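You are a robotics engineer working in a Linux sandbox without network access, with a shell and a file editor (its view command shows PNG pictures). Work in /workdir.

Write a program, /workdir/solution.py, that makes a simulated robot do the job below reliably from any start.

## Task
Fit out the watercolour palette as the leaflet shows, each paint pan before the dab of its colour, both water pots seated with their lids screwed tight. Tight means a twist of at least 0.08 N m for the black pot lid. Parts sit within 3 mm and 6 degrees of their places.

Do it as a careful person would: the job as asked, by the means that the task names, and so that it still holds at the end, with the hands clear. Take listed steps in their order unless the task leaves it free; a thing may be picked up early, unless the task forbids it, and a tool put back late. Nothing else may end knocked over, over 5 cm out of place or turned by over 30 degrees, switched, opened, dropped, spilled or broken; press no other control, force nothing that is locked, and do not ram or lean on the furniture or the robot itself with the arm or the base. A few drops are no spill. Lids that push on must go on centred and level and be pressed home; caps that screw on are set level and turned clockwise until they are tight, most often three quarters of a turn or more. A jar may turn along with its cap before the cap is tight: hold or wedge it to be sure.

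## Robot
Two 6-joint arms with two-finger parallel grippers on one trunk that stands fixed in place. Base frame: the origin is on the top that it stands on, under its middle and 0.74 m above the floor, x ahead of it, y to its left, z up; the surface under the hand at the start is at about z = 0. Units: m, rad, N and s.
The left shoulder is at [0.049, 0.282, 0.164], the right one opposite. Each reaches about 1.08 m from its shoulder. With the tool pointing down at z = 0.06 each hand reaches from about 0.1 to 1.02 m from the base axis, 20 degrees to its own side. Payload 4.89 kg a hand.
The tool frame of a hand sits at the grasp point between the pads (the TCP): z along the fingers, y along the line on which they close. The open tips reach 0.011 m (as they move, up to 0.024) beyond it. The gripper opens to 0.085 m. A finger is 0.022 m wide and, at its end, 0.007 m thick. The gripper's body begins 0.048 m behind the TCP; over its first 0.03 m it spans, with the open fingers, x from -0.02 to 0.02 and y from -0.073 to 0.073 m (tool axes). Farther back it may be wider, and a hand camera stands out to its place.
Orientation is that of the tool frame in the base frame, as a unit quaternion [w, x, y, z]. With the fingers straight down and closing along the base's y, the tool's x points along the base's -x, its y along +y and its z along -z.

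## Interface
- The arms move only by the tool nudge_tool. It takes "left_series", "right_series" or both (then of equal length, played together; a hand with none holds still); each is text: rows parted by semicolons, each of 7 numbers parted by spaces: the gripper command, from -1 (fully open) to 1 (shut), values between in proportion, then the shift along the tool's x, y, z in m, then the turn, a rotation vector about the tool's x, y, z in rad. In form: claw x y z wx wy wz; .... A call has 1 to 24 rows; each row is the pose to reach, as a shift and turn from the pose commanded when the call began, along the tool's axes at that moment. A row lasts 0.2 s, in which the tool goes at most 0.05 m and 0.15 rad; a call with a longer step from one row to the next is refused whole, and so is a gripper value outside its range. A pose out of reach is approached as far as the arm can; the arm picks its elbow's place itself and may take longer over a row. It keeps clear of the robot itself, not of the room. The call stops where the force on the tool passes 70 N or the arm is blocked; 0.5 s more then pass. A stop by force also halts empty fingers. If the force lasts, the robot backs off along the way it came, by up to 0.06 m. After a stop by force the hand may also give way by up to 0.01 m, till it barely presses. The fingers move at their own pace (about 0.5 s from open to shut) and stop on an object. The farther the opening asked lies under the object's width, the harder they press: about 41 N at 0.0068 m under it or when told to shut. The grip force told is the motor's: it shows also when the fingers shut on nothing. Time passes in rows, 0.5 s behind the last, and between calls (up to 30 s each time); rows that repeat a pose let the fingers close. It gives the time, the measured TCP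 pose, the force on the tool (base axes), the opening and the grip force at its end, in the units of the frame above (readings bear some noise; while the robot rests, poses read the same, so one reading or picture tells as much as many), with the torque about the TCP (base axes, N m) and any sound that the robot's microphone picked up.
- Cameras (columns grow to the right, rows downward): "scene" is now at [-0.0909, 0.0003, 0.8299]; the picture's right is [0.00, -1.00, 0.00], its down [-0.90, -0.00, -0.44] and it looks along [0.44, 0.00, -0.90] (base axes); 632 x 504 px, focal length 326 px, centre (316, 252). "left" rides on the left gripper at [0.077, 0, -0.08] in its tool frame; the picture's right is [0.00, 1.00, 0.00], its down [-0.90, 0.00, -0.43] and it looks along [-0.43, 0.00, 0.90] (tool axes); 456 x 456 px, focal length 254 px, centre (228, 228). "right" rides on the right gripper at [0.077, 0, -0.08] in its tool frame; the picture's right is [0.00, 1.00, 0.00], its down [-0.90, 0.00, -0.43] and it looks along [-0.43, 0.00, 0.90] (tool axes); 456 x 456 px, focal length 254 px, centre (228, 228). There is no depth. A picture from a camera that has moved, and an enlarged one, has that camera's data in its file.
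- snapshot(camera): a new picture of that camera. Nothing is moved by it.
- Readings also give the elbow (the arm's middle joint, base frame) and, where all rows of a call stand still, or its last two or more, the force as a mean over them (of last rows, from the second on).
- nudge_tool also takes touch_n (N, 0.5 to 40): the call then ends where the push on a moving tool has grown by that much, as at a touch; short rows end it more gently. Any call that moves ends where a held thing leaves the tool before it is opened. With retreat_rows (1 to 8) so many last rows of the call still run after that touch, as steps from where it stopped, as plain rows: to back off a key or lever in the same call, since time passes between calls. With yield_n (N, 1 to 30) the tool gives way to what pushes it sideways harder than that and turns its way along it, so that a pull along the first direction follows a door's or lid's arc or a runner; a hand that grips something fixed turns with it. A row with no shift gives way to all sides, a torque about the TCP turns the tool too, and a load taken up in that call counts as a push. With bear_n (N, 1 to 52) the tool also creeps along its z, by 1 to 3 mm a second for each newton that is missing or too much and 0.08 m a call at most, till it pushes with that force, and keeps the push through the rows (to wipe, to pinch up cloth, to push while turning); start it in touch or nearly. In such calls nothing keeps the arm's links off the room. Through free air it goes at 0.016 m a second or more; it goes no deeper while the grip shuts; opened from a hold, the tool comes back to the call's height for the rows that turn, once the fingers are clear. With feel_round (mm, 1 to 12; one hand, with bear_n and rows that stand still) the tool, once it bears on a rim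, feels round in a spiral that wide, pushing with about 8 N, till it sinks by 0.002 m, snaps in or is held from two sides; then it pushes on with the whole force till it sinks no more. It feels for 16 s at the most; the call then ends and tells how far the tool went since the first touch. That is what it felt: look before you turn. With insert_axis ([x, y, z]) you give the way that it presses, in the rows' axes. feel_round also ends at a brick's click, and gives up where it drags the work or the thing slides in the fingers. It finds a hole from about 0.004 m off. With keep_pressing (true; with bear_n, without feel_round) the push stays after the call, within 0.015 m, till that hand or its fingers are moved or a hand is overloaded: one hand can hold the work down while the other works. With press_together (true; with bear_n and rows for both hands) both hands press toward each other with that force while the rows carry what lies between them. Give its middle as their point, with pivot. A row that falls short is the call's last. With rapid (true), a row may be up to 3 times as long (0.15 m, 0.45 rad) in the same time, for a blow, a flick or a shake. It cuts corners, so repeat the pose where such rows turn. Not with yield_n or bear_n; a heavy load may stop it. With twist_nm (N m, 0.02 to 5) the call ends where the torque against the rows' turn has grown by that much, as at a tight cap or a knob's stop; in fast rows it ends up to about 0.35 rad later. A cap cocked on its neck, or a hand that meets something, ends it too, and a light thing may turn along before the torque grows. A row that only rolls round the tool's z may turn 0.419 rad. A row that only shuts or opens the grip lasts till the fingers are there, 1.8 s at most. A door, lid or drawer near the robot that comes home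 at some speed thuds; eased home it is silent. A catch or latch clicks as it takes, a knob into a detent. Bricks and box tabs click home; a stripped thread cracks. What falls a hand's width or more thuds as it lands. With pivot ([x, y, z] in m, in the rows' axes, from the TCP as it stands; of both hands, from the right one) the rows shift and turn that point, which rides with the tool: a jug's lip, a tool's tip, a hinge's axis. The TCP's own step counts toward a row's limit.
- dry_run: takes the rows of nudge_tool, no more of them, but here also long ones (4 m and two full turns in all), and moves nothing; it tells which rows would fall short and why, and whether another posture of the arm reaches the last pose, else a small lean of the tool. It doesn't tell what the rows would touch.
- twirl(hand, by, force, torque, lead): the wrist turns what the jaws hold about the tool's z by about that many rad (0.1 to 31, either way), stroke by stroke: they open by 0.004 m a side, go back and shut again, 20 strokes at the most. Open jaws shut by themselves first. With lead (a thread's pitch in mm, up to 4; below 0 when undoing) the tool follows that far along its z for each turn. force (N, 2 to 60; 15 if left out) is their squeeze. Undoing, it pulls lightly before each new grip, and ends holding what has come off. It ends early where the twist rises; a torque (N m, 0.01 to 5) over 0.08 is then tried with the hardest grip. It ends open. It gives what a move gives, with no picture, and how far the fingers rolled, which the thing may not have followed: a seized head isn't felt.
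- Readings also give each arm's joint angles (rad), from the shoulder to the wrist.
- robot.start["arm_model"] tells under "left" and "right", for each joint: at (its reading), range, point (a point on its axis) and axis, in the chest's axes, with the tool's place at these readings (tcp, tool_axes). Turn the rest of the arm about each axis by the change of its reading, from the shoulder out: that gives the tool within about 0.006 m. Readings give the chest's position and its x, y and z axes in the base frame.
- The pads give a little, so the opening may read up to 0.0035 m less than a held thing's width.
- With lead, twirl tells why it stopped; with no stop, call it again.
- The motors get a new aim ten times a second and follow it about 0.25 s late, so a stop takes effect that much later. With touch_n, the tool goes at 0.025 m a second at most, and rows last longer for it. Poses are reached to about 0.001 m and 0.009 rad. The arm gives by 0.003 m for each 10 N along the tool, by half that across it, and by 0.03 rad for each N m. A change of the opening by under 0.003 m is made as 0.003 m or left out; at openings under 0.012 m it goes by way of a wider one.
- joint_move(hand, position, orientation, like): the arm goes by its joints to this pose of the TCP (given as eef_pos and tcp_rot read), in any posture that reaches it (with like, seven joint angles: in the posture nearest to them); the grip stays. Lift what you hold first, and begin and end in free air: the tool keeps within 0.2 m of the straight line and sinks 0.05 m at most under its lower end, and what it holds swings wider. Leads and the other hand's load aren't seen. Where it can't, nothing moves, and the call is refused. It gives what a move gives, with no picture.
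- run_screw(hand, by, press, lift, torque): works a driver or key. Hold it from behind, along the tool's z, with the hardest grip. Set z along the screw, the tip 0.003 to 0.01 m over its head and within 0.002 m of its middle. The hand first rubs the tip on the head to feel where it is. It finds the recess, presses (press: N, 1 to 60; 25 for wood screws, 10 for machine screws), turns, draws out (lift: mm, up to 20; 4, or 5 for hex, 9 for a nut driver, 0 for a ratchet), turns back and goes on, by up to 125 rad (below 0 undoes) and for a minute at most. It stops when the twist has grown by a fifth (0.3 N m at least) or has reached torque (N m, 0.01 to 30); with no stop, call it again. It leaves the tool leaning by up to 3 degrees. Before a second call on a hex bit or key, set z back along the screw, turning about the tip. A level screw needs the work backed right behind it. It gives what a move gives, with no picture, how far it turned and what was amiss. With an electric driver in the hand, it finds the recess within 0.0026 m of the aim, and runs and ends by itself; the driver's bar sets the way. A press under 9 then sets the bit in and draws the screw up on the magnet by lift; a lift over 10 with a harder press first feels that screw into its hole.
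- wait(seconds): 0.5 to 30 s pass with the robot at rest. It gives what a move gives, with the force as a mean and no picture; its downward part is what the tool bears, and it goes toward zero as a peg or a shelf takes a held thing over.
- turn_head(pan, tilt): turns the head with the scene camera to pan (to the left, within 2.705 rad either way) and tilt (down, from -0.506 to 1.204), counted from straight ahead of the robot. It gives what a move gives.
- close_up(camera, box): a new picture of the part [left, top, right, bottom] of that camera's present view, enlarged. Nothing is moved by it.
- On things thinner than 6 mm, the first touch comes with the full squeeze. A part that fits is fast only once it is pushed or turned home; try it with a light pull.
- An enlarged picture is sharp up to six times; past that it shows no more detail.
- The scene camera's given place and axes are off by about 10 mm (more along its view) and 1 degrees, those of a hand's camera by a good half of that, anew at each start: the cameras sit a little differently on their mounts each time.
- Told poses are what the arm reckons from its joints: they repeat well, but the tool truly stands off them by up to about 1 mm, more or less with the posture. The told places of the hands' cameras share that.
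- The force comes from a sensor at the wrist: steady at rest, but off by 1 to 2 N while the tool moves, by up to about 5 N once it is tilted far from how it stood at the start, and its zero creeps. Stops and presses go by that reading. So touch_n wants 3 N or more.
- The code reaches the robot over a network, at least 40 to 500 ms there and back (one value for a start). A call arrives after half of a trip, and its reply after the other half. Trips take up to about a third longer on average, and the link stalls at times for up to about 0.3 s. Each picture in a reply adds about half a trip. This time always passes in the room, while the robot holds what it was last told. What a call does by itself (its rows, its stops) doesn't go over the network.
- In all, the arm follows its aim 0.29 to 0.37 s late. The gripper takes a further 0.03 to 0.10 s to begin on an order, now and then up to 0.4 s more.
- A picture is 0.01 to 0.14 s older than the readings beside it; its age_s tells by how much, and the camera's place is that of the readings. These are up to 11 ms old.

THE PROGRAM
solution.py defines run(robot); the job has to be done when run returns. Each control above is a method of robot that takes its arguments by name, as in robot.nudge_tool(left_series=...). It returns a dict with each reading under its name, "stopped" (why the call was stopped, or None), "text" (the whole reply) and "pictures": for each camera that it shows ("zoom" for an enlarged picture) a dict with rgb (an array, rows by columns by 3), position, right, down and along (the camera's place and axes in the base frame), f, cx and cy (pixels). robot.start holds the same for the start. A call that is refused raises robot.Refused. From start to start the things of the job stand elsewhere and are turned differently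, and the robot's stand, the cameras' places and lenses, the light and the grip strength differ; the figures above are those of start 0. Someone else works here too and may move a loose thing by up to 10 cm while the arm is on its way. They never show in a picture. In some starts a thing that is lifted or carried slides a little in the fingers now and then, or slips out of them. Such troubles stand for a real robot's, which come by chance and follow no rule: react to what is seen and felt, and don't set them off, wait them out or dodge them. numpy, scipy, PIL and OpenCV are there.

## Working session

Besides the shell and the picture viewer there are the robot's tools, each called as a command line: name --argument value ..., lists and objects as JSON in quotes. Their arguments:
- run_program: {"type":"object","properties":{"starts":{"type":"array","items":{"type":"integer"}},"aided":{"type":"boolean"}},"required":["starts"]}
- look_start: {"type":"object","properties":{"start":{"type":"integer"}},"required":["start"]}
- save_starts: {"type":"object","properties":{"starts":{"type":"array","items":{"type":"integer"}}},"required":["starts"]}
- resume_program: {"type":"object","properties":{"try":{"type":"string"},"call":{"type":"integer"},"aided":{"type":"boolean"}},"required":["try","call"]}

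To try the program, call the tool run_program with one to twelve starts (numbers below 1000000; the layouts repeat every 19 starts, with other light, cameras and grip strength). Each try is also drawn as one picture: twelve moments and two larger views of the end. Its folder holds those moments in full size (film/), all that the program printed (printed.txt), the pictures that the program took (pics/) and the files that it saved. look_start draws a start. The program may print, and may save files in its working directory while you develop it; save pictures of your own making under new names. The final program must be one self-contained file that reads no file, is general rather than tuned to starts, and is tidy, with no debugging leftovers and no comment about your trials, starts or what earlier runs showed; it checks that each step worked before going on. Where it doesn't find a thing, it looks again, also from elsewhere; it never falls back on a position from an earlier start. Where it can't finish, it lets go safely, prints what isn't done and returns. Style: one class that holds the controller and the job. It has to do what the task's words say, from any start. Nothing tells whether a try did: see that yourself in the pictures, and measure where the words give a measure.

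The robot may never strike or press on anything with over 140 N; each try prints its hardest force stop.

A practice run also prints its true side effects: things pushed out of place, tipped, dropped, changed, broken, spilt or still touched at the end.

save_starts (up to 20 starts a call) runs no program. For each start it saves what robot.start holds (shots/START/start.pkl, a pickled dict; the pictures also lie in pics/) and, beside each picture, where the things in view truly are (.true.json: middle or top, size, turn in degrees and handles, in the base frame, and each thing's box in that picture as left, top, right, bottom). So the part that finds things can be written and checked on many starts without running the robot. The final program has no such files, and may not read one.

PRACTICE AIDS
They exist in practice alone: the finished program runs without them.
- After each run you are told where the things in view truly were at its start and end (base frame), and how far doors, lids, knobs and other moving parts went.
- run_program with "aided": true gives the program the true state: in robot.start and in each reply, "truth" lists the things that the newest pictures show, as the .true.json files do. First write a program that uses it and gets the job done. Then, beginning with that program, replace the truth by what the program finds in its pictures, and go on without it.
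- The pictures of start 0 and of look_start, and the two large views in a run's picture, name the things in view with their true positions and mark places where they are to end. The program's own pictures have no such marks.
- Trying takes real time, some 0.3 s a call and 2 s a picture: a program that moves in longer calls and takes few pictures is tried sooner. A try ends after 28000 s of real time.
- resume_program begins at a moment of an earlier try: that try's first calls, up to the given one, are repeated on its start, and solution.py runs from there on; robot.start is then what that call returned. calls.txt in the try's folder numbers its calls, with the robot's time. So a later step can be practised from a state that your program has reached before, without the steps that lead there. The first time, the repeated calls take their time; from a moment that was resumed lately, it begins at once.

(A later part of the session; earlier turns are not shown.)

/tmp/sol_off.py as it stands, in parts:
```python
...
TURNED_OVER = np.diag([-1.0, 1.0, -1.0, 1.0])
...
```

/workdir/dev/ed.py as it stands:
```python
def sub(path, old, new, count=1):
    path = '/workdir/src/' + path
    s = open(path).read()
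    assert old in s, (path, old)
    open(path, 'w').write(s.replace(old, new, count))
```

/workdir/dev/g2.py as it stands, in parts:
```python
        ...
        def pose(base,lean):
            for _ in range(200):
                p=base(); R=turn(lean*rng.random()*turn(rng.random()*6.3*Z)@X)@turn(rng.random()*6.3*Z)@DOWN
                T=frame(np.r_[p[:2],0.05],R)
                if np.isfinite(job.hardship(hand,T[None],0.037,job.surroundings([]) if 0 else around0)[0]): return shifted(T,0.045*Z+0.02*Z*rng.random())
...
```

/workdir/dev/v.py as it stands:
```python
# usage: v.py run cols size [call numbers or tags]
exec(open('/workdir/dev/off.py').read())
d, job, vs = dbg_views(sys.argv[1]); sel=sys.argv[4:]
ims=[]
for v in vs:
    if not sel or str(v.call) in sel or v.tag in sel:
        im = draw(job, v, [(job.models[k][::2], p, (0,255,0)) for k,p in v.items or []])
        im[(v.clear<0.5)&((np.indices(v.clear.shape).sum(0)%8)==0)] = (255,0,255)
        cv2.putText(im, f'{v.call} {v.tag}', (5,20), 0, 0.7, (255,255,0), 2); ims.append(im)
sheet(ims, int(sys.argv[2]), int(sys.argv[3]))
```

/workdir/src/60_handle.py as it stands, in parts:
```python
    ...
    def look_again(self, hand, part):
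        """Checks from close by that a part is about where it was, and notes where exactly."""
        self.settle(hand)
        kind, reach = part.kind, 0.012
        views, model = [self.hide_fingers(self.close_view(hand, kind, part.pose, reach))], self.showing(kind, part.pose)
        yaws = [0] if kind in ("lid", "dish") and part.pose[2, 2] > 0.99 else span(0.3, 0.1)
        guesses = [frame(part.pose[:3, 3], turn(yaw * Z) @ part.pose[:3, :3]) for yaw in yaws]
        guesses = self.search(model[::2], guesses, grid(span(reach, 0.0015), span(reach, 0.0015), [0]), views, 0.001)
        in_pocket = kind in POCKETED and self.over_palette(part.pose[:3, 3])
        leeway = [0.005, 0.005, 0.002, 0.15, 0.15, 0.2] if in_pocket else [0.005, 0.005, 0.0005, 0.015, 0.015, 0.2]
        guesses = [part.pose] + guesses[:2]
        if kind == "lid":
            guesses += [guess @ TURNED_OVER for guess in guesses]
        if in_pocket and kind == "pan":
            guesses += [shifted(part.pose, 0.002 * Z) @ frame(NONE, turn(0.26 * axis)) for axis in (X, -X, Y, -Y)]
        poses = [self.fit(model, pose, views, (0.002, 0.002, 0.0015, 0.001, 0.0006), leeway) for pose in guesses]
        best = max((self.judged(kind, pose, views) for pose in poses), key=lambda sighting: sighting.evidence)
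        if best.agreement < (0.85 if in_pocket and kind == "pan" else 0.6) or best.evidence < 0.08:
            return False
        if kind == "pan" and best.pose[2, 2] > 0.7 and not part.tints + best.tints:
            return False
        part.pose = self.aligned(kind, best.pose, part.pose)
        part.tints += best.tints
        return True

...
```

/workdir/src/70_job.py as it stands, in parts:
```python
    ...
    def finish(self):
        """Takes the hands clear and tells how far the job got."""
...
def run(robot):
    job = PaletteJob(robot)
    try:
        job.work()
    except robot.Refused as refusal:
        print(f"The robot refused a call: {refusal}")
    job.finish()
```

```bash
cd /workdir; cut -c1-230 runs/024_start108/log.txt; python dev/v.py runs/024_start108 4 330 again held
```

```text
  740 #5 find_palette 0.93
  761 #22 calibrate left 4
  781 #41 calibrate right 4
  795 #62 STOCK [ 0.33 -0.34  0.01] r0.22 views 3 cpu 14 gone [] new 5 ['lid@[ 326 -238   16] tilt 179 ag 0.86 ev 0.24'] missing {'lid': np.int64(1)}
  823 #86 STOCK [0.35 0.29 0.01] r0.22 views 3 cpu 1 gone [] new 1 ['lid@[309  92  45] tilt 0 ag 0.96 ev 0.16'] missing {}
  823 #86 PLAN lid of water pot 2 try 1 lid@[ 326 -238   16] tilt 179 right cost 2.32 w 0.037 lean 49/40 STAGE [0.47 0.13 0.02] tilt 90
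  832 #92   again ag 0.95 d[-0.49  0.33  0.07] r[0.1 0.1 0. ]
  844 #100   held ag [0.83 0.83 0.84 0.82 0.84 0.86] d[0.   0.6  0.73] r[0.  2.4 0. ]
  850 #103   press d[0.27 0.2  0.54] r[ 0.1 -0.1 -0.1] F [-0.2 -0.3  1.9] calls 3
  854 #107   again ag 0.90 d[-6.2  -1.39  0.26] r[-0.2  0.  -1.2]
  854 #107 PLAN lid of water pot 2 try 2 lid@[460 132  18] tilt 90 NONE cpu 3.0
  866 #116   go FAILED left [0.61 0.12 0.2 ] [-0.52  0.04 -0.85]
  869 #123   go FAILED left [0.6  0.05 0.21] [-0.46  0.33 -0.82]
  869 #123   go FAILED left [0.6  0.19 0.21] [-0.47 -0.26 -0.84]
  869 #123   go FAILED left [ 0.52 -0.02  0.24] [-0.17  0.56 -0.81]
  869 #123   go FAILED left [0.65 0.13 0.2 ] [-0.65  0.   -0.76]
  873 #130   palette ag [0.96 0.96] n 402 d[-1.4  -1.85  0.  ] r[0.  0.  0.1]
  873 #130 STOCK [0.46 0.13 0.01] r0.13 views 3 cpu 1 gone [] new 0 [] missing {}
  873 #130 PLAN lid of water pot 2 try 5 lid@[459 133  19] tilt 89 right cost 1.27 w 0.037 lean 9/48 STAGE [0.46 0.21 0.02] tilt 32 cpu 1.0
  883 #136   again ag 0.81 d[ 1.23  2.56 -0.08] r[  -0.8   -1.6 -178.6]
  883 #136   pick FAILED
  883 #136 PLAN lid of water pot 2 try 6 lid@[460 136  19] tilt 91 right cost 1.93 w 0.037 lean 41/50 STAGE [0.46 0.21 0.02] tilt 0
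  891 #141   again ag 0.92 d[ 0.4  -1.2   0.67] r[ -40.3   -0.5 -174.4]
  891 #141   pick FAILED
  891 #141 PLAN lid of water pot 2 try 7 lid@[461 135  19] tilt 90 right cost 1.00 w 0.037 lean 31/30 STAGE [0.46 0.21 0.02] tilt 32 cpu 1.1
  900 #146   again ag 0.80 d[-0.68  0.76 -0.07] r[ 0.1 -0.  -4.2]
  912 #154   held ag [0.64 0.86 0.85 0.73 0.93 0.95] d[0.01 0.17 2.37] r[-0.1  0.3 -0.1]
  917 #157   press d[-0.38  0.05 -2.54] r[-0.1 -0.   0.1] F [ 0.  -0.3  0.3] calls 3
  921 #161   again ag 0.99 d[-0.18  0.05 -0.02] r[-0.  0. -0.]
  921 #161 PLAN lid of water pot 2 try 8 lid@[461 214  16] tilt 0 right cost 0.52 w 0.037 lean 0/0 
  925 #165   again ag 0.87 d[ 0.4   0.71 -0.36] r[-0.4  0.5 -0. ]
  934 #173   held ag [0.85 0.75 0.85 0.85 0.73 0.85] d[0.   0.47 1.5 ] r[ 0.1  0.3 -0. ]
  934 #174   palette ag [0.71 0.71] n 166 d[1.24 2.25 0.  ] r[ 0.   0.  -0.1]
  941 #178   push 1.8s d[ 0.2  0.2 -0.3] r[-0.   0.1  0. ] []
  942 #179   press d[ 0.21  0.06 -2.11] r[ 0.2  0.1 -0.1] F [-1.2 -1.3  8.1] calls 5
  946 #183   again ag 0.94 d[-0.64 -0.14 -0.22] r[-0.6  0.5 -0. ]
  946 #184   palette ag [0.73 0.73] n 216 d[-0.08 -0.21  0.  ] r[0. 0. 0.]
 1016 #216   tighten True zero 0.02 [-0.04, 0.01, 0.09, 0.11, 0.13, 0.13, 0.14, 0.16]
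 1019 #218   screw [(68.0, [0.2, -0.7, 2.6], 0.03), (67.1, [3.1, -0.3, 2.1], 0.03), (65.3, [-1.1, -0.8, 4.9], 0.05), (64.6, [0.8, -0.5, 0.3], -0.04)]
 1019 #218 PLAN red brush try 1 brush@[ 217 -334   22] tilt 0 right cost 0.13 w 0.012 lean 14/14 
 1025 #223   again ag 0.98 d[ 0.06 -0.14 -0.08] r[ 0.5  0.  -0.2]
```

View /tmp/v.png

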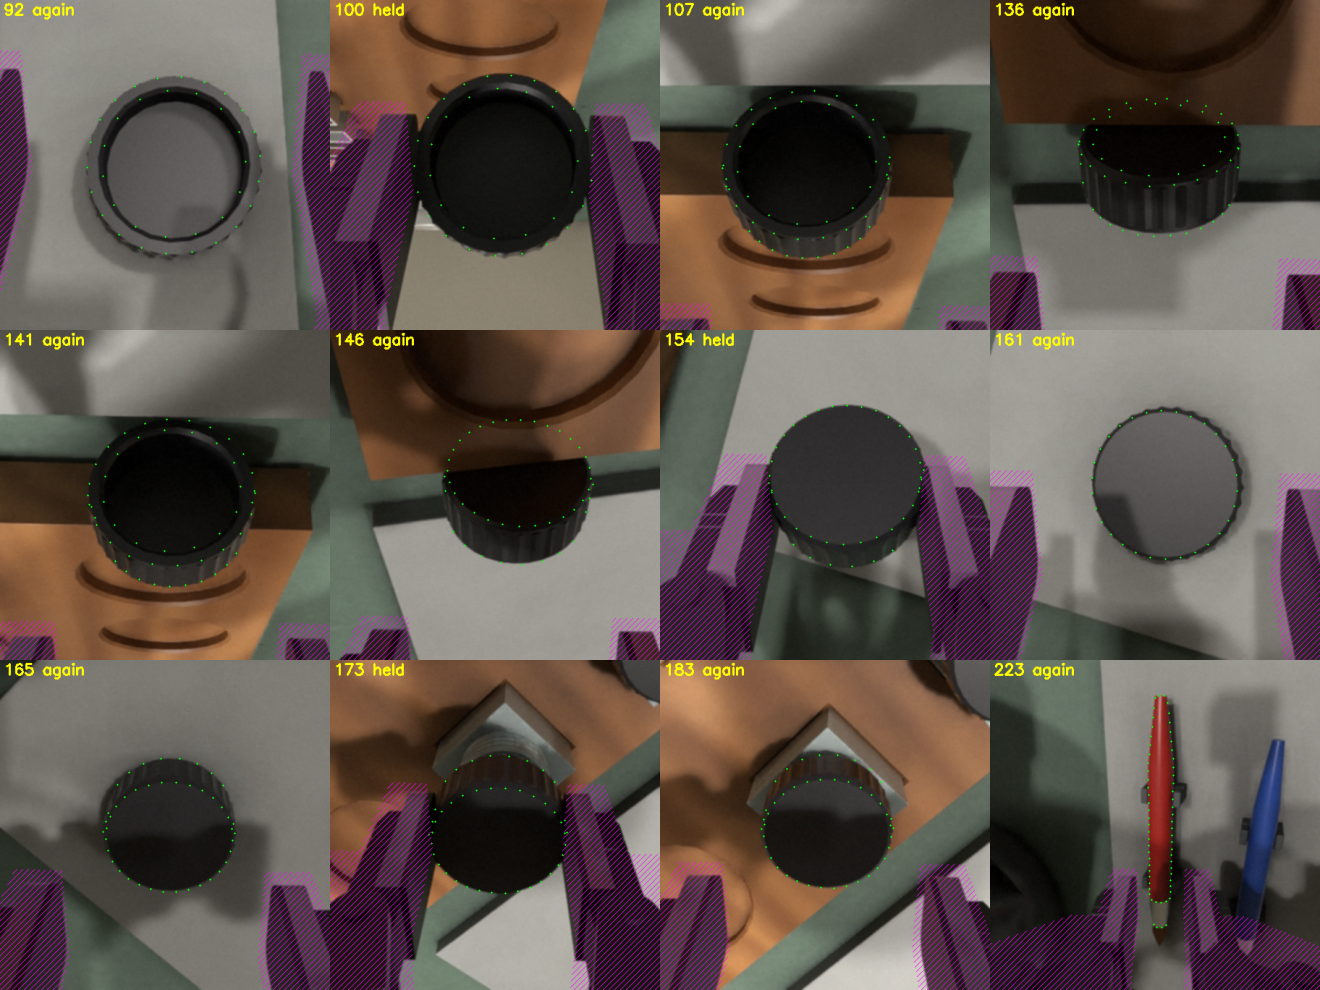

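```bash
cd /workdir; cat > /tmp/e.py <<'EOF'
exec(open('/workdir/dev/ed.py').read())
sub('60_handle.py', '''        if kind == "lid":
            guesses += [guess @ TURNED_OVER''', '''        if kind == "lid" and abs(part.pose[2, 2]) > 0.7:
            guesses += [guess @ TURNED_OVER''')
sub('70_job.py', '''        print(f"The robot refused a call: {refusal}")
    job.finish()''', '''        print(f"The robot refused a call: {refusal}")
    finally:
        job.finish()''')
EOF
python /tmp/e.py; dev/build.sh; cat dev/chk.py; df -h /workdir | tail -1; du -sh runs
```

```text
1857 solution.py
# end-state check of dev runs: truth for pans and pots, refit in the last views for lids, brushes and dishes
exec(open('/workdir/dev/off.py').read())
import re
NAMES='yellow orange red pink purple blue teal green beige brown grey black'.split()
for run in sys.argv[1:]:
    run=run.replace('runs/',''); d,job,vs=dbg_views('runs/'+run); job.make_slots([])
    tr=[r['truth'] for _,_,r in d['log'] if isinstance(r,dict) and r.get('truth')]
    last={}
    for T in tr[-30:]:
        for t in T: last[t['name']]=t
    pal=last['studio palette']; P=frame(pal['centre'][:2]+[0.02],turn(np.radians(pal['yaw'])*Z)); p0=next(t for t in d['start']['truth'] if 'palette' in t['name'])
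    e=[np.linalg.norm(np.array(last[n+' paint pan']['centre'])-(P@s.place)[:3,3])*1000 for n,s in zip(NAMES,job.slots)]
    tilt=max(last[n+' paint pan']['tilt'] for n in NAMES)
    views=[v for v in vs if v.tag=='stock'][-3:]; out=[]
    for s in job.slots[14:]:
        place=job.place_of(s); m=job.showing(s.kind,place)
        q=job.fit(m,place,views,(0.003,0.002,0.0015,0.001),[0.005,0.005,0.003,0.1,0.1,0.1]); g=gap(job.aligned(s.kind,q,place),place)
        out.append(f"{s.kind[0]}{g[0]*1000:.1f}/{np.degrees(g[1]):.0f}"+('' if job.agreement(m,q,views,0.0008)>0.7 else '?'))
    log=open(f'runs/{run}/log.txt').read()
    c={k:len(re.findall(k,log)) for k in ('FEEL','press FAILED','holds FAILED','again FAILED','go FAILED','screw FAILED','palette FAILED','held FAILED','NONE','STOP','SOUND')}
    print(run,f"pans {max(e):.1f} tilt {tilt} pal {np.linalg.norm(np.subtract(pal['centre'],p0['centre']))*1000:.0f}",' '.join(out),'maxtries',max(s.tries for s in d['slots']),{k.replace(' FAILED',''):v for k,v in c.items() if v})
/dev/vda        252G  5.6G   76G   7% /
4.0G	runs
```

run_program --starts '[110,111,112,113,114,115,116,117,118,119]' --aided true

```text
start 110: the program ran to its end; ended at 1097 s after 773 calls; force stops 0; side effects: none; picture: runs/025_start110/film.png
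truly, at the start (base frame, m): studio palette middle [0.289, 0.113, 0.018], turned -8.0 degrees; yellow paint pan middle [0.377, 0.453, 0.017], turned -36.0 degrees; orange paint pan middle [0.307, 0.413, 0.017], turned -76.0 degrees; pink paint pan middle [0.459, 0.516, 0.015], turned -118.0 degrees; purple paint pan middle [0.326, 0.515, 0.017], turned 43.0 degrees; blue paint pan middle [0.268, 0.467, 0.017], turned 8.0 degrees; teal paint pan middle [0.176, 0.415, 0.017], turned -42.0 degrees; green paint pan middle [0.161, 0.287, 0.017], turned 52.0 degrees; beige paint pan middle [0.461, 0.412, 0.014], turned 79.0 degrees; brown paint pan middle [0.257, 0.388, 0.017], turned -139.0 degrees; grey paint pan middle [0.395, 0.304, 0.017], turned -4.0 degrees; black paint pan middle [0.226, 0.309, 0.017], turned -74.0 degrees; square water pot middle [0.343, -0.17, 0.028], turned 26.0 degrees; white mixing dish middle [0.362, -0.315, 0.018], turned -92.0 degrees; square water pot middle [0.413, -0.203, 0.028], turned -39.0 degrees; white mixing dish middle [0.283, -0.341, 0.018], turned 91.0 degrees
truly, at the end (base frame, m): studio palette middle [0.288, 0.111, 0.018], turned -8.0 degrees; yellow paint pan middle [0.172, 0.2, 0.023], turned -8.0 degrees; orange paint pan middle [0.205, 0.196, 0.023], turned 172.0 degrees; red paint pan middle [0.238, 0.191, 0.023], turned -8.0 degrees; pink paint pan middle [0.27, 0.186, 0.023], turned 172.0 degrees; purple paint pan middle [0.303, 0.182, 0.023], turned -8.0 degrees; blue paint pan middle [0.336, 0.177, 0.023], turned -8.0 degrees; teal paint pan middle [0.163, 0.141, 0.023], turned -8.0 degrees; green paint pan middle [0.196, 0.136, 0.023], turned -8.0 degrees; beige paint pan middle [0.229, 0.132, 0.023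], turned -8.0 degrees; brown paint pan middle [0.262, 0.127, 0.023], turned 171.0 degrees; grey paint pan middle [0.294, 0.122, 0.023], turned -8.0 degrees; black paint pan middle [0.327, 0.118, 0.023], turned -8.0 degrees; square water pot middle [0.41, 0.168, 0.03], turned 81.0 degrees; white mixing dish middle [0.322, 0.034, 0.024], turned -42.0 degrees; square water pot middle [0.4, 0.099, 0.03], turned -9.0 degrees
tries [2, 2, 3, 2, 2, 2, 6, 3, 2, 3, 2, 2, 2, 3, 2, 2, 2, 2, 2, 2]
The palette is fitted out.
cpu 49

start 111: the program ran to its end; ended at 1003 s after 721 calls; force stops 0; side effects: none; picture: runs/025_start111/film.png
truly, at the start (base frame, m): studio palette middle [0.301, 0.087, 0.018], turned -90.0 degrees; yellow paint pan middle [0.426, 0.462, 0.017], turned 176.0 degrees; orange paint pan middle [0.491, 0.272, 0.017], turned -22.0 degrees; red paint pan middle [0.469, 0.483, 0.017], turned 171.0 degrees; pink paint pan middle [0.396, 0.325, 0.017], turned -49.0 degrees; purple paint pan middle [0.245, 0.311, 0.017], turned -129.0 degrees; teal paint pan middle [0.302, 0.468, 0.017], turned -180.0 degrees; green paint pan middle [0.488, 0.386, 0.017], turned 0.0 degrees; beige paint pan middle [0.411, 0.529, 0.016], turned -155.0 degrees; grey paint pan middle [0.218, 0.266, 0.017], turned 109.0 degrees; black paint pan middle [0.293, 0.541, 0.008], turned -91.0 degrees; square water pot middle [0.42, -0.266, 0.028], turned -61.0 degrees; white mixing dish middle [0.294, -0.362, 0.018], turned 165.0 degrees; square water pot middle [0.138, -0.284, 0.025], turned 141.0 degrees; white mixing dish middle [0.443, -0.188, 0.018], turned 42.0 degrees; red watercolour brush middle [0.198, -0.221, 0.023], turned -99.0 degrees
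truly, at the end (base frame, m): studio palette middle [0.302, 0.087, 0.018], turned -90.0 degrees; yellow paint pan middle [0.373, 0.215, 0.023], turned 90.0 degrees; orange paint pan middle [0.373, 0.182, 0.023], turned -90.0 degrees; red paint pan middle [0.373, 0.15, 0.023], turned 91.0 degrees; pink paint pan middle [0.373, 0.117, 0.023], turned -89.0 degrees; purple paint pan middle [0.374, 0.084, 0.023], turned -90.0 degrees; blue paint pan middle [0.374, 0.051, 0.023], turned 91.0 degrees; teal paint pan middle [0.313, 0.215, 0.023], turned 90.0 degrees; green paint pan middle [0.313, 0.182, 0.023], turned -90.0 degrees; beige paint pan middle [0.313, 0.149, 0.023], turned 91.0 degrees; brown paint pan middle [0.313, 0.116, 0.023], turned 90.0 degrees; grey paint pan middle [0.314, 0.083, 0.023], turned 91.0 degrees; black paint pan middle [0.314, 0.05, 0.023], turned 91.0 degrees; square water pot middle [0.377, -0.024, 0.03], turned -90.0 degrees; white mixing dish middle [0.231, -0.023, 0.024], turned -142.0 degrees; square water pot middle [0.307, -0.025, 0.03], turned 90.0 degrees
tries [2, 2, 2, 2, 2, 2, 2, 2, 2, 3, 2, 2, 3, 3, 2, 2, 5, 2, 2, 3]
The palette is fitted out.
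cpu 48

start 112: the program ran to its end; ended at 1064 s after 680 calls; force stops 0; side effects: none; picture: runs/025_start112/film.png
truly, at the start (base frame, m): studio palette middle [0.325, 0.005, 0.018], turned -2.0 degrees; yellow paint pan middle [0.388, 0.244, 0.017], turned -98.0 degrees; orange paint pan middle [0.325, 0.194, 0.017], turned -151.0 degrees; red paint pan middle [0.278, 0.441, 0.011], turned 68.0 degrees; pink paint pan middle [0.214, 0.42, 0.017], turned -89.0 degrees; purple paint pan middle [0.441, 0.413, 0.015], turned 129.0 degrees; blue paint pan middle [0.243, 0.245, 0.017], turned -175.0 degrees; teal paint pan middle [0.268, 0.342, 0.017], turned -77.0 degrees; green paint pan middle [0.203, 0.176, 0.017], turned 179.0 degrees; beige paint pan middle [0.395, 0.322, 0.017], turned 114.0 degrees; brown paint pan middle [0.331, 0.265, 0.017], turned 54.0 degrees; grey paint pan middle [0.491, 0.41, 0.015], turned -14.0 degrees; black paint pan middle [0.243, 0.168, 0.017], turned -163.0 degrees; square water pot middle [0.431, -0.364, 0.028], turned 6.0 degrees; white mixing dish middle [0.438, -0.439, 0.018], turned 25.0 degrees; square water pot middle [0.376, -0.32, 0.028], turned -14.0 degrees
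truly, at the end (base frame, m): studio palette middle [0.325, 0.005, 0.018], turned -2.0 degrees; yellow paint pan middle [0.2, 0.082, 0.023], turned 178.0 degrees; orange paint pan middle [0.233, 0.081, 0.023], turned 178.0 degrees; red paint pan middle [0.266, 0.079, 0.023], turned -2.0 degrees; pink paint pan middle [0.299, 0.078, 0.023], turned 178.0 degrees; purple paint pan middle [0.331, 0.077, 0.023], turned -2.0 degrees; blue paint pan middle [0.364, 0.075, 0.023], turned 178.0 degrees; teal paint pan middle [0.198, 0.021, 0.023], turned -2.0 degrees; green paint pan middle [0.23, 0.02, 0.023], turned 178.0 degrees; beige paint pan middle [0.264, 0.019, 0.023], turned 178.0 degrees; brown paint pan middle [0.296, 0.018, 0.023], turned -2.0 degrees; grey paint pan middle [0.329, 0.017, 0.023], turned -2.0 degrees; black paint pan middle [0.363, 0.015, 0.023], turned 178.0 degrees; square water pot middle [0.437, 0.005, 0.03], turned -3.0 degrees; white mixing dish middle [0.366, -0.068, 0.024], turned 84.0 degrees; square water pot middle [0.44, 0.075, 0.03], turned -2.0 degrees
tries [3, 2, 2, 3, 2, 2, 2, 2, 2, 2, 2, 2, 2, 2, 2, 2, 2, 2, 2, 2]
The palette is fitted out.
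cpu 45

start 113: the program ran to its end; ended at 878 s after 643 calls; force stops 0; side effects: none; picture: runs/025_start113/film.png
truly, at the start (base frame, m): studio palette middle [0.25, 0.066, 0.018], turned -170.0 degrees; yellow paint pan middle [0.373, 0.451, 0.017], turned -1.0 degrees; orange paint pan middle [0.212, 0.26, 0.013], turned -62.0 degrees; red paint pan middle [0.479, 0.53, 0.017], turned -121.0 degrees; pink paint pan middle [0.368, 0.371, 0.017], turned -66.0 degrees; green paint pan middle [0.476, 0.369, 0.017], turned 136.0 degrees; beige paint pan middle [0.491, 0.427, 0.017], turned 40.0 degrees; black paint pan middle [0.485, 0.307, 0.017], turned -72.0 degrees; square water pot middle [0.426, -0.257, 0.028], turned 52.0 degrees; white mixing dish middle [0.471, -0.322, 0.018], turned 67.0 degrees; square water pot middle [0.284, -0.178, 0.028], turned -9.0 degrees; white mixing dish middle [0.332, -0.337, 0.018], turned 19.0 degrees; red watercolour brush middle [0.206, -0.296, 0.023], turned -70.0 degrees; blue watercolour brush middle [0.258, -0.293, 0.023], turned -70.0 degrees; black pot lid middle [0.328, -0.228, 0.016], turned 91.0 degrees; black pot lid middle [0.222, -0.191, 0.016], turned 116.0 degrees
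truly, at the end (base frame, m): studio palette middle [0.25, 0.066, 0.018], turned -170.0 degrees; yellow paint pan middle [0.388, 0.017, 0.023], turned 10.0 degrees; orange paint pan middle [0.356, 0.011, 0.023], turned 10.0 degrees; red paint pan middle [0.323, 0.005, 0.023], turned -170.0 degrees; pink paint pan middle [0.291, 0.0, 0.023], turned 10.0 degrees; purple paint pan middle [0.258, -0.006, 0.023], turned 10.0 degrees; blue paint pan middle [0.226, -0.012, 0.023], turned 10.0 degrees; teal paint pan middle [0.378, 0.076, 0.023], turned 10.0 degrees; green paint pan middle [0.346, 0.07, 0.023], turned -170.0 degrees; beige paint pan middle [0.313, 0.065, 0.023], turned 10.0 degrees; brown paint pan middle [0.28, 0.059, 0.023], turned 10.0 degrees; grey paint pan middle [0.248, 0.053, 0.023], turned -170.0 degrees; black paint pan middle [0.216, 0.047, 0.023], turned 10.0 degrees; white mixing dish middle [0.129, 0.117, 0.024], turned 153.0 degrees; square water pot middle [0.152, -0.026, 0.03], turned 99.0 degrees; white mixing dish middle [0.194, 0.129, 0.024], turned 83.0 degrees
tries [2, 2, 2, 2, 2, 2, 2, 2, 2, 2, 2, 2, 2, 2, 2, 2, 2, 2, 2, 2]
The palette is fitted out.
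cpu 39

start 114: the program ran to its end; ended at 1085 s after 799 calls; force stops 0; side effects: none; picture: runs/025_start114/film.png
truly, at the start (base frame, m): studio palette middle [0.296, -0.021, 0.018], turned -174.0 degrees; yellow paint pan middle [0.353, 0.374, 0.017], turned -118.0 degrees; orange paint pan middle [0.455, 0.185, 0.017], turned 30.0 degrees; red paint pan middle [0.281, 0.209, 0.017], turned 8.0 degrees; pink paint pan middle [0.425, 0.276, 0.017], turned 28.0 degrees; purple paint pan middle [0.246, 0.387, 0.017], turned -178.0 degrees; blue paint pan middle [0.331, 0.221, 0.017], turned 43.0 degrees; teal paint pan middle [0.391, 0.204, 0.017], turned -132.0 degrees; green paint pan middle [0.194, 0.221, 0.017], turned -22.0 degrees; beige paint pan middle [0.513, 0.404, 0.011], turned 23.0 degrees; brown paint pan middle [0.357, 0.424, 0.017], turned -111.0 degrees; grey paint pan middle [0.199, 0.316, 0.017], turned -105.0 degrees; square water pot middle [0.474, -0.238, 0.028], turned -103.0 degrees; white mixing dish middle [0.49, -0.45, 0.018], turned -117.0 degrees; square water pot middle [0.473, -0.311, 0.028], turned 56.0 degrees; white mixing dish middle [0.365, -0.453, 0.018], turned -170.0 degrees
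truly, at the end (base frame, m): studio palette middle [0.296, -0.021, 0.018], turned -174.0 degrees; yellow paint pan middle [0.431, -0.08, 0.023], turned -174.0 degrees; orange paint pan middle [0.398, -0.084, 0.023], turned 6.0 degrees; red paint pan middle [0.365, -0.087, 0.023], turned 5.0 degrees; pink paint pan middle [0.332, -0.09, 0.023], turned 5.0 degrees; purple paint pan middle [0.299, -0.093, 0.023], turned 6.0 degrees; blue paint pan middle [0.267, -0.097, 0.023], turned 6.0 degrees; teal paint pan middle [0.425, -0.021, 0.023], turned -174.0 degrees; green paint pan middle [0.392, -0.024, 0.023], turned 6.0 degrees; beige paint pan middle [0.359, -0.027, 0.023], turned -174.0 degrees; brown paint pan middle [0.326, -0.031, 0.023], turned -174.0 degrees; grey paint pan middle [0.293, -0.033, 0.023], turned 5.0 degrees; black paint pan middle [0.261, -0.036, 0.023], turned 5.0 degrees; square water pot middle [0.192, -0.106, 0.03], turned -86.0 degrees; white mixing dish middle [0.181, 0.04, 0.024], turned -25.0 degrees; square water pot middle [0.185, -0.036, 0.03], turned -176.0 degrees
tries [3, 2, 2, 3, 2, 2, 2, 2, 2, 2, 3, 4, 2, 2, 2, 2, 2, 2, 2, 2]
The palette is fitted out.
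cpu 65

start 115: the program ran to its end; ended at 944 s after 734 calls; force stops 0; side effects: none; picture: runs/025_start115/film.png
truly, at the start (base frame, m): studio palette middle [0.318, -0.015, 0.018], turned -90.0 degrees; yellow paint pan middle [0.49, 0.411, 0.017], turned -97.0 degrees; orange paint pan middle [0.406, 0.144, 0.011], turned 149.0 degrees; red paint pan middle [0.238, 0.424, 0.017], turned 76.0 degrees; pink paint pan middle [0.449, 0.358, 0.017], turned 175.0 degrees; purple paint pan middle [0.355, 0.357, 0.017], turned -120.0 degrees; blue paint pan middle [0.435, 0.229, 0.017], turned -177.0 degrees; teal paint pan middle [0.209, 0.167, 0.017], turned 57.0 degrees; green paint pan middle [0.395, 0.273, 0.017], turned -101.0 degrees; beige paint pan middle [0.31, 0.422, 0.017], turned -161.0 degrees; brown paint pan middle [0.427, 0.435, 0.012], turned 91.0 degrees; grey paint pan middle [0.276, 0.166, 0.017], turned -100.0 degrees; black paint pan middle [0.269, 0.229, 0.017], turned 166.0 degrees; square water pot middle [0.416, -0.236, 0.028], turned -73.0 degrees; white mixing dish middle [0.498, -0.399, 0.015], turned -71.0 degrees; square water pot middle [0.455, -0.314, 0.028], turned -18.0 degrees
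truly, at the end (base frame, m): studio palette middle [0.318, -0.015, 0.018], turned -90.0 degrees; yellow paint pan middle [0.39, 0.113, 0.023], turned 90.0 degrees; orange paint pan middle [0.39, 0.08, 0.023], turned 90.0 degrees; red paint pan middle [0.39, 0.047, 0.023], turned 90.0 degrees; pink paint pan middle [0.39, 0.014, 0.023], turned 90.0 degrees; purple paint pan middle [0.39, -0.019, 0.023], turned 90.0 degrees; blue paint pan middle [0.39, -0.052, 0.023], turned 90.0 degrees; teal paint pan middle [0.33, 0.113, 0.023], turned 90.0 degrees; green paint pan middle [0.33, 0.08, 0.023], turned 90.0 degrees; beige paint pan middle [0.33, 0.047, 0.023], turned 90.0 degrees; brown paint pan middle [0.33, 0.014, 0.023], turned -90.0 degrees; grey paint pan middle [0.33, -0.019, 0.023], turned -90.0 degrees; black paint pan middle [0.33, -0.052, 0.023], turned 90.0 degrees; square water pot middle [0.392, -0.127, 0.03], turned -91.0 degrees; white mixing dish middle [0.246, -0.125, 0.024], turned -5.0 degrees; square water pot middle [0.322, -0.127, 0.03], turned -1.0 degrees
tries [4, 2, 3, 2, 2, 2, 2, 2, 2, 2, 2, 3, 2, 2, 2, 2, 2, 3, 2, 2]
The palette is fitted out.
cpu 56

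start 116: the program ran to its end; ended at 979 s after 670 calls; force stops 0; side effects: none; picture: runs/025_start116/film.png
truly, at the start (base frame, m): studio palette middle [0.366, -0.023, 0.018], turned -94.0 degrees; yellow paint pan middle [0.459, 0.407, 0.017], turned 44.0 degrees; orange paint pan middle [0.439, 0.212, 0.017], turned -79.0 degrees; red paint pan middle [0.373, 0.434, 0.013], turned 120.0 degrees; pink paint pan middle [0.491, 0.23, 0.017], turned -141.0 degrees; purple paint pan middle [0.355, 0.344, 0.017], turned 163.0 degrees; blue paint pan middle [0.286, 0.274, 0.017], turned -116.0 degrees; teal paint pan middle [0.512, 0.383, 0.014], turned -49.0 degrees; green paint pan middle [0.303, 0.373, 0.017], turned -22.0 degrees; beige paint pan middle [0.492, 0.312, 0.017], turned -34.0 degrees; brown paint pan middle [0.206, 0.321, 0.017], turned 149.0 degrees; grey paint pan middle [0.254, 0.142, 0.011], turned -35.0 degrees; black paint pan middle [0.226, 0.266, 0.017], turned 23.0 degrees; square water pot middle [0.407, -0.223, 0.028], turned 92.0 degrees; white mixing dish middle [0.452, -0.465, 0.017], turned -20.0 degrees; square water pot middle [0.414, -0.387, 0.028], turned -65.0 degrees
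truly, at the end (base frame, m): studio palette middle [0.365, -0.023, 0.018], turned -94.0 degrees; yellow paint pan middle [0.446, 0.1, 0.023], turned -94.0 degrees; orange paint pan middle [0.443, 0.067, 0.023], turned -94.0 degrees; red paint pan middle [0.441, 0.034, 0.023], turned -94.0 degrees; pink paint pan middle [0.439, 0.001, 0.023], turned 86.0 degrees; purple paint pan middle [0.436, -0.032, 0.023], turned 86.0 degrees; blue paint pan middle [0.434, -0.064, 0.023], turned 86.0 degrees; teal paint pan middle [0.386, 0.104, 0.023], turned -94.0 degrees; green paint pan middle [0.384, 0.071, 0.023], turned -94.0 degrees; beige paint pan middle [0.381, 0.038, 0.023], turned -94.0 degrees; brown paint pan middle [0.379, 0.005, 0.023], turned 86.0 degrees; grey paint pan middle [0.376, -0.027, 0.023], turned -94.0 degrees; black paint pan middle [0.374, -0.061, 0.023], turned -94.0 degrees; square water pot middle [0.431, -0.139, 0.03], turned 86.0 degrees; white mixing dish middle [0.285, -0.127, 0.024], turned 94.0 degrees; square water pot middle [0.361, -0.135, 0.03], turned -95.0 degrees
tries [4, 2, 2, 2, 2, 2, 2, 2, 2, 2, 2, 2, 2, 2, 2, 2, 2, 2, 2, 2]
The palette is fitted out.
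cpu 49

start 117: the program ran to its end; ended at 1186 s after 777 calls; force stops 0; side effects: none; picture: runs/025_start117/film.png
truly, at the start (base frame, m): studio palette middle [0.358, 0.022, 0.018], turned -179.0 degrees; yellow paint pan middle [0.449, 0.433, 0.014], turned -19.0 degrees; orange paint pan middle [0.327, 0.222, 0.017], turned 39.0 degrees; red paint pan middle [0.192, 0.223, 0.012], turned 5.0 degrees; pink paint pan middle [0.321, 0.366, 0.017], turned 146.0 degrees; purple paint pan middle [0.407, 0.363, 0.017], turned 93.0 degrees; blue paint pan middle [0.344, 0.438, 0.011], turned -84.0 degrees; teal paint pan middle [0.517, 0.306, 0.011], turned -9.0 degrees; beige paint pan middle [0.331, 0.281, 0.017], turned 48.0 degrees; brown paint pan middle [0.357, 0.168, 0.017], turned -128.0 degrees; grey paint pan middle [0.472, 0.367, 0.017], turned -90.0 degrees; black paint pan middle [0.251, 0.269, 0.017], turned 83.0 degrees; square water pot middle [0.428, -0.236, 0.028], turned -80.0 degrees; white mixing dish middle [0.488, -0.421, 0.015], turned -100.0 degrees; square water pot middle [0.367, -0.313, 0.028], turned 75.0 degrees; white mixing dish middle [0.356, -0.459, 0.016], turned 68.0 degrees
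truly, at the end (base frame, m): studio palette middle [0.358, 0.021, 0.018], turned -179.0 degrees; yellow paint pan middle [0.487, -0.05, 0.023], turned 1.0 degrees; orange paint pan middle [0.454, -0.05, 0.023], turned 1.0 degrees; red paint pan middle [0.421, -0.05, 0.023], turned 1.0 degrees; pink paint pan middle [0.388, -0.051, 0.023], turned -179.0 degrees; purple paint pan middle [0.355, -0.051, 0.023], turned 1.0 degrees; blue paint pan middle [0.322, -0.052, 0.023], turned -179.0 degrees; teal paint pan middle [0.486, 0.011, 0.023], turned 1.0 degrees; green paint pan middle [0.453, 0.01, 0.023], turned 1.0 degrees; beige paint pan middle [0.42, 0.009, 0.023], turned 1.0 degrees; brown paint pan middle [0.387, 0.009, 0.023], turned -179.0 degrees; grey paint pan middle [0.354, 0.009, 0.023], turned -179.0 degrees; black paint pan middle [0.321, 0.008, 0.023], turned -179.0 degrees; square water pot middle [0.247, -0.055, 0.03], turned -90.0 degrees; white mixing dish middle [0.313, 0.092, 0.024], turned -44.0 degrees; square water pot middle [0.246, 0.015, 0.03], turned 180.0 degrees
tries [2, 2, 4, 2, 2, 2, 2, 5, 2, 2, 2, 3, 3, 2, 2, 2, 2, 6, 2, 2]
The palette is fitted out.
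cpu 60

start 118: the program ran to its end; ended at 942 s after 692 calls; force stops 0; side effects: none; picture: runs/025_start118/film.png
truly, at the start (base frame, m): studio palette middle [0.326, -0.018, 0.018], turned -89.0 degrees; yellow paint pan middle [0.311, 0.194, 0.017], turned -81.0 degrees; orange paint pan middle [0.48, 0.382, 0.017], turned 134.0 degrees; red paint pan middle [0.214, 0.175, 0.017], turned 32.0 degrees; pink paint pan middle [0.379, 0.318, 0.017], turned -105.0 degrees; purple paint pan middle [0.298, 0.423, 0.017], turned -94.0 degrees; blue paint pan middle [0.449, 0.284, 0.017], turned 91.0 degrees; teal paint pan middle [0.315, 0.317, 0.017], turned 168.0 degrees; green paint pan middle [0.433, 0.166, 0.017], turned 81.0 degrees; beige paint pan middle [0.381, 0.268, 0.017], turned 106.0 degrees; brown paint pan middle [0.426, 0.356, 0.017], turned -18.0 degrees; grey paint pan middle [0.194, 0.377, 0.013], turned -142.0 degrees; black paint pan middle [0.37, 0.168, 0.017], turned -70.0 degrees; square water pot middle [0.294, -0.226, 0.028], turned -132.0 degrees; white mixing dish middle [0.505, -0.42, 0.018], turned 147.0 degrees; square water pot middle [0.488, -0.314, 0.028], turned -76.0 degrees
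truly, at the end (base frame, m): studio palette middle [0.321, -0.016, 0.018], turned -88.0 degrees; yellow paint pan middle [0.388, 0.114, 0.023], turned -88.0 degrees; orange paint pan middle [0.389, 0.082, 0.023], turned 92.0 degrees; red paint pan middle [0.391, 0.049, 0.023], turned -88.0 degrees; pink paint pan middle [0.392, 0.016, 0.023], turned 92.0 degrees; purple paint pan middle [0.393, -0.017, 0.023], turned 92.0 degrees; blue paint pan middle [0.394, -0.05, 0.023], turned 92.0 degrees; teal paint pan middle [0.328, 0.112, 0.023], turned 92.0 degrees; green paint pan middle [0.329, 0.08, 0.023], turned 92.0 degrees; beige paint pan middle [0.331, 0.046, 0.023], turned 92.0 degrees; brown paint pan middle [0.332, 0.013, 0.023], turned -88.0 degrees; grey paint pan middle [0.333, -0.019, 0.023], turned 93.0 degrees; black paint pan middle [0.335, -0.052, 0.023], turned -88.0 degrees; square water pot middle [0.399, -0.125, 0.03], turned -179.0 degrees; white mixing dish middle [0.253, -0.128, 0.024], turned -155.0 degrees; square water pot middle [0.329, -0.128, 0.03], turned -89.0 degrees
tries [2, 2, 2, 2, 2, 2, 2, 2, 2, 2, 4, 2, 2, 2, 2, 2, 2, 2, 2, 2]
The palette is fitted out.
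cpu 45

start 119: the program ran to its end; ended at 919 s after 687 calls; force stops 0; side effects: none; picture: runs/025_start119/film.png
truly, at the start (base frame, m): studio palette middle [0.29, -0.022, 0.018], turned -86.0 degrees; yellow paint pan middle [0.479, 0.174, 0.017], turned 128.0 degrees; orange paint pan middle [0.484, 0.269, 0.017], turned 168.0 degrees; red paint pan middle [0.38, 0.402, 0.017], turned 88.0 degrees; pink paint pan middle [0.463, 0.42, 0.017], turned 167.0 degrees; purple paint pan middle [0.347, 0.254, 0.017], turned 88.0 degrees; teal paint pan middle [0.289, 0.267, 0.017], turned 161.0 degrees; green paint pan middle [0.42, 0.148, 0.008], turned 89.0 degrees; beige paint pan middle [0.363, 0.342, 0.017], turned -36.0 degrees; brown paint pan middle [0.317, 0.17, 0.017], turned -132.0 degrees; grey paint pan middle [0.526, 0.403, 0.011], turned 162.0 degrees; black paint pan middle [0.428, 0.361, 0.017], turned -95.0 degrees; square water pot middle [0.451, -0.338, 0.028], turned 80.0 degrees; white mixing dish middle [0.465, -0.439, 0.017], turned -45.0 degrees; square water pot middle [0.325, -0.335, 0.028], turned -75.0 degrees; white mixing dish middle [0.213, -0.461, 0.018], turned 50.0 degrees
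truly, at the end (base frame, m): studio palette middle [0.29, -0.023, 0.018], turned -86.0 degrees; yellow paint pan middle [0.354, 0.11, 0.023], turned 94.0 degrees; orange paint pan middle [0.356, 0.077, 0.023], turned 94.0 degrees; red paint pan middle [0.358, 0.044, 0.023], turned -86.0 degrees; pink paint pan middle [0.36, 0.011, 0.023], turned 94.0 degrees; purple paint pan middle [0.362, -0.022, 0.023], turned 94.0 degrees; blue paint pan middle [0.364, -0.055, 0.023], turned 94.0 degrees; teal paint pan middle [0.293, 0.106, 0.023], turned 94.0 degrees; green paint pan middle [0.296, 0.073, 0.023], turned 93.0 degrees; beige paint pan middle [0.298, 0.04, 0.023], turned -86.0 degrees; brown paint pan middle [0.3, 0.007, 0.023], turned 94.0 degrees; grey paint pan middle [0.302, -0.026, 0.023], turned 94.0 degrees; black paint pan middle [0.304, -0.059, 0.023], turned 94.0 degrees; square water pot middle [0.301, -0.134, 0.03], turned 93.0 degrees; white mixing dish middle [0.224, -0.137, 0.024], turned 14.0 degrees; square water pot middle [0.371, -0.13, 0.03], turned -87.0 degrees
tries [3, 2, 2, 2, 2, 3, 2, 2, 2, 2, 2, 2, 2, 2, 2, 2, 2, 2, 2, 2]
The palette is fitted out.
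cpu 44
```

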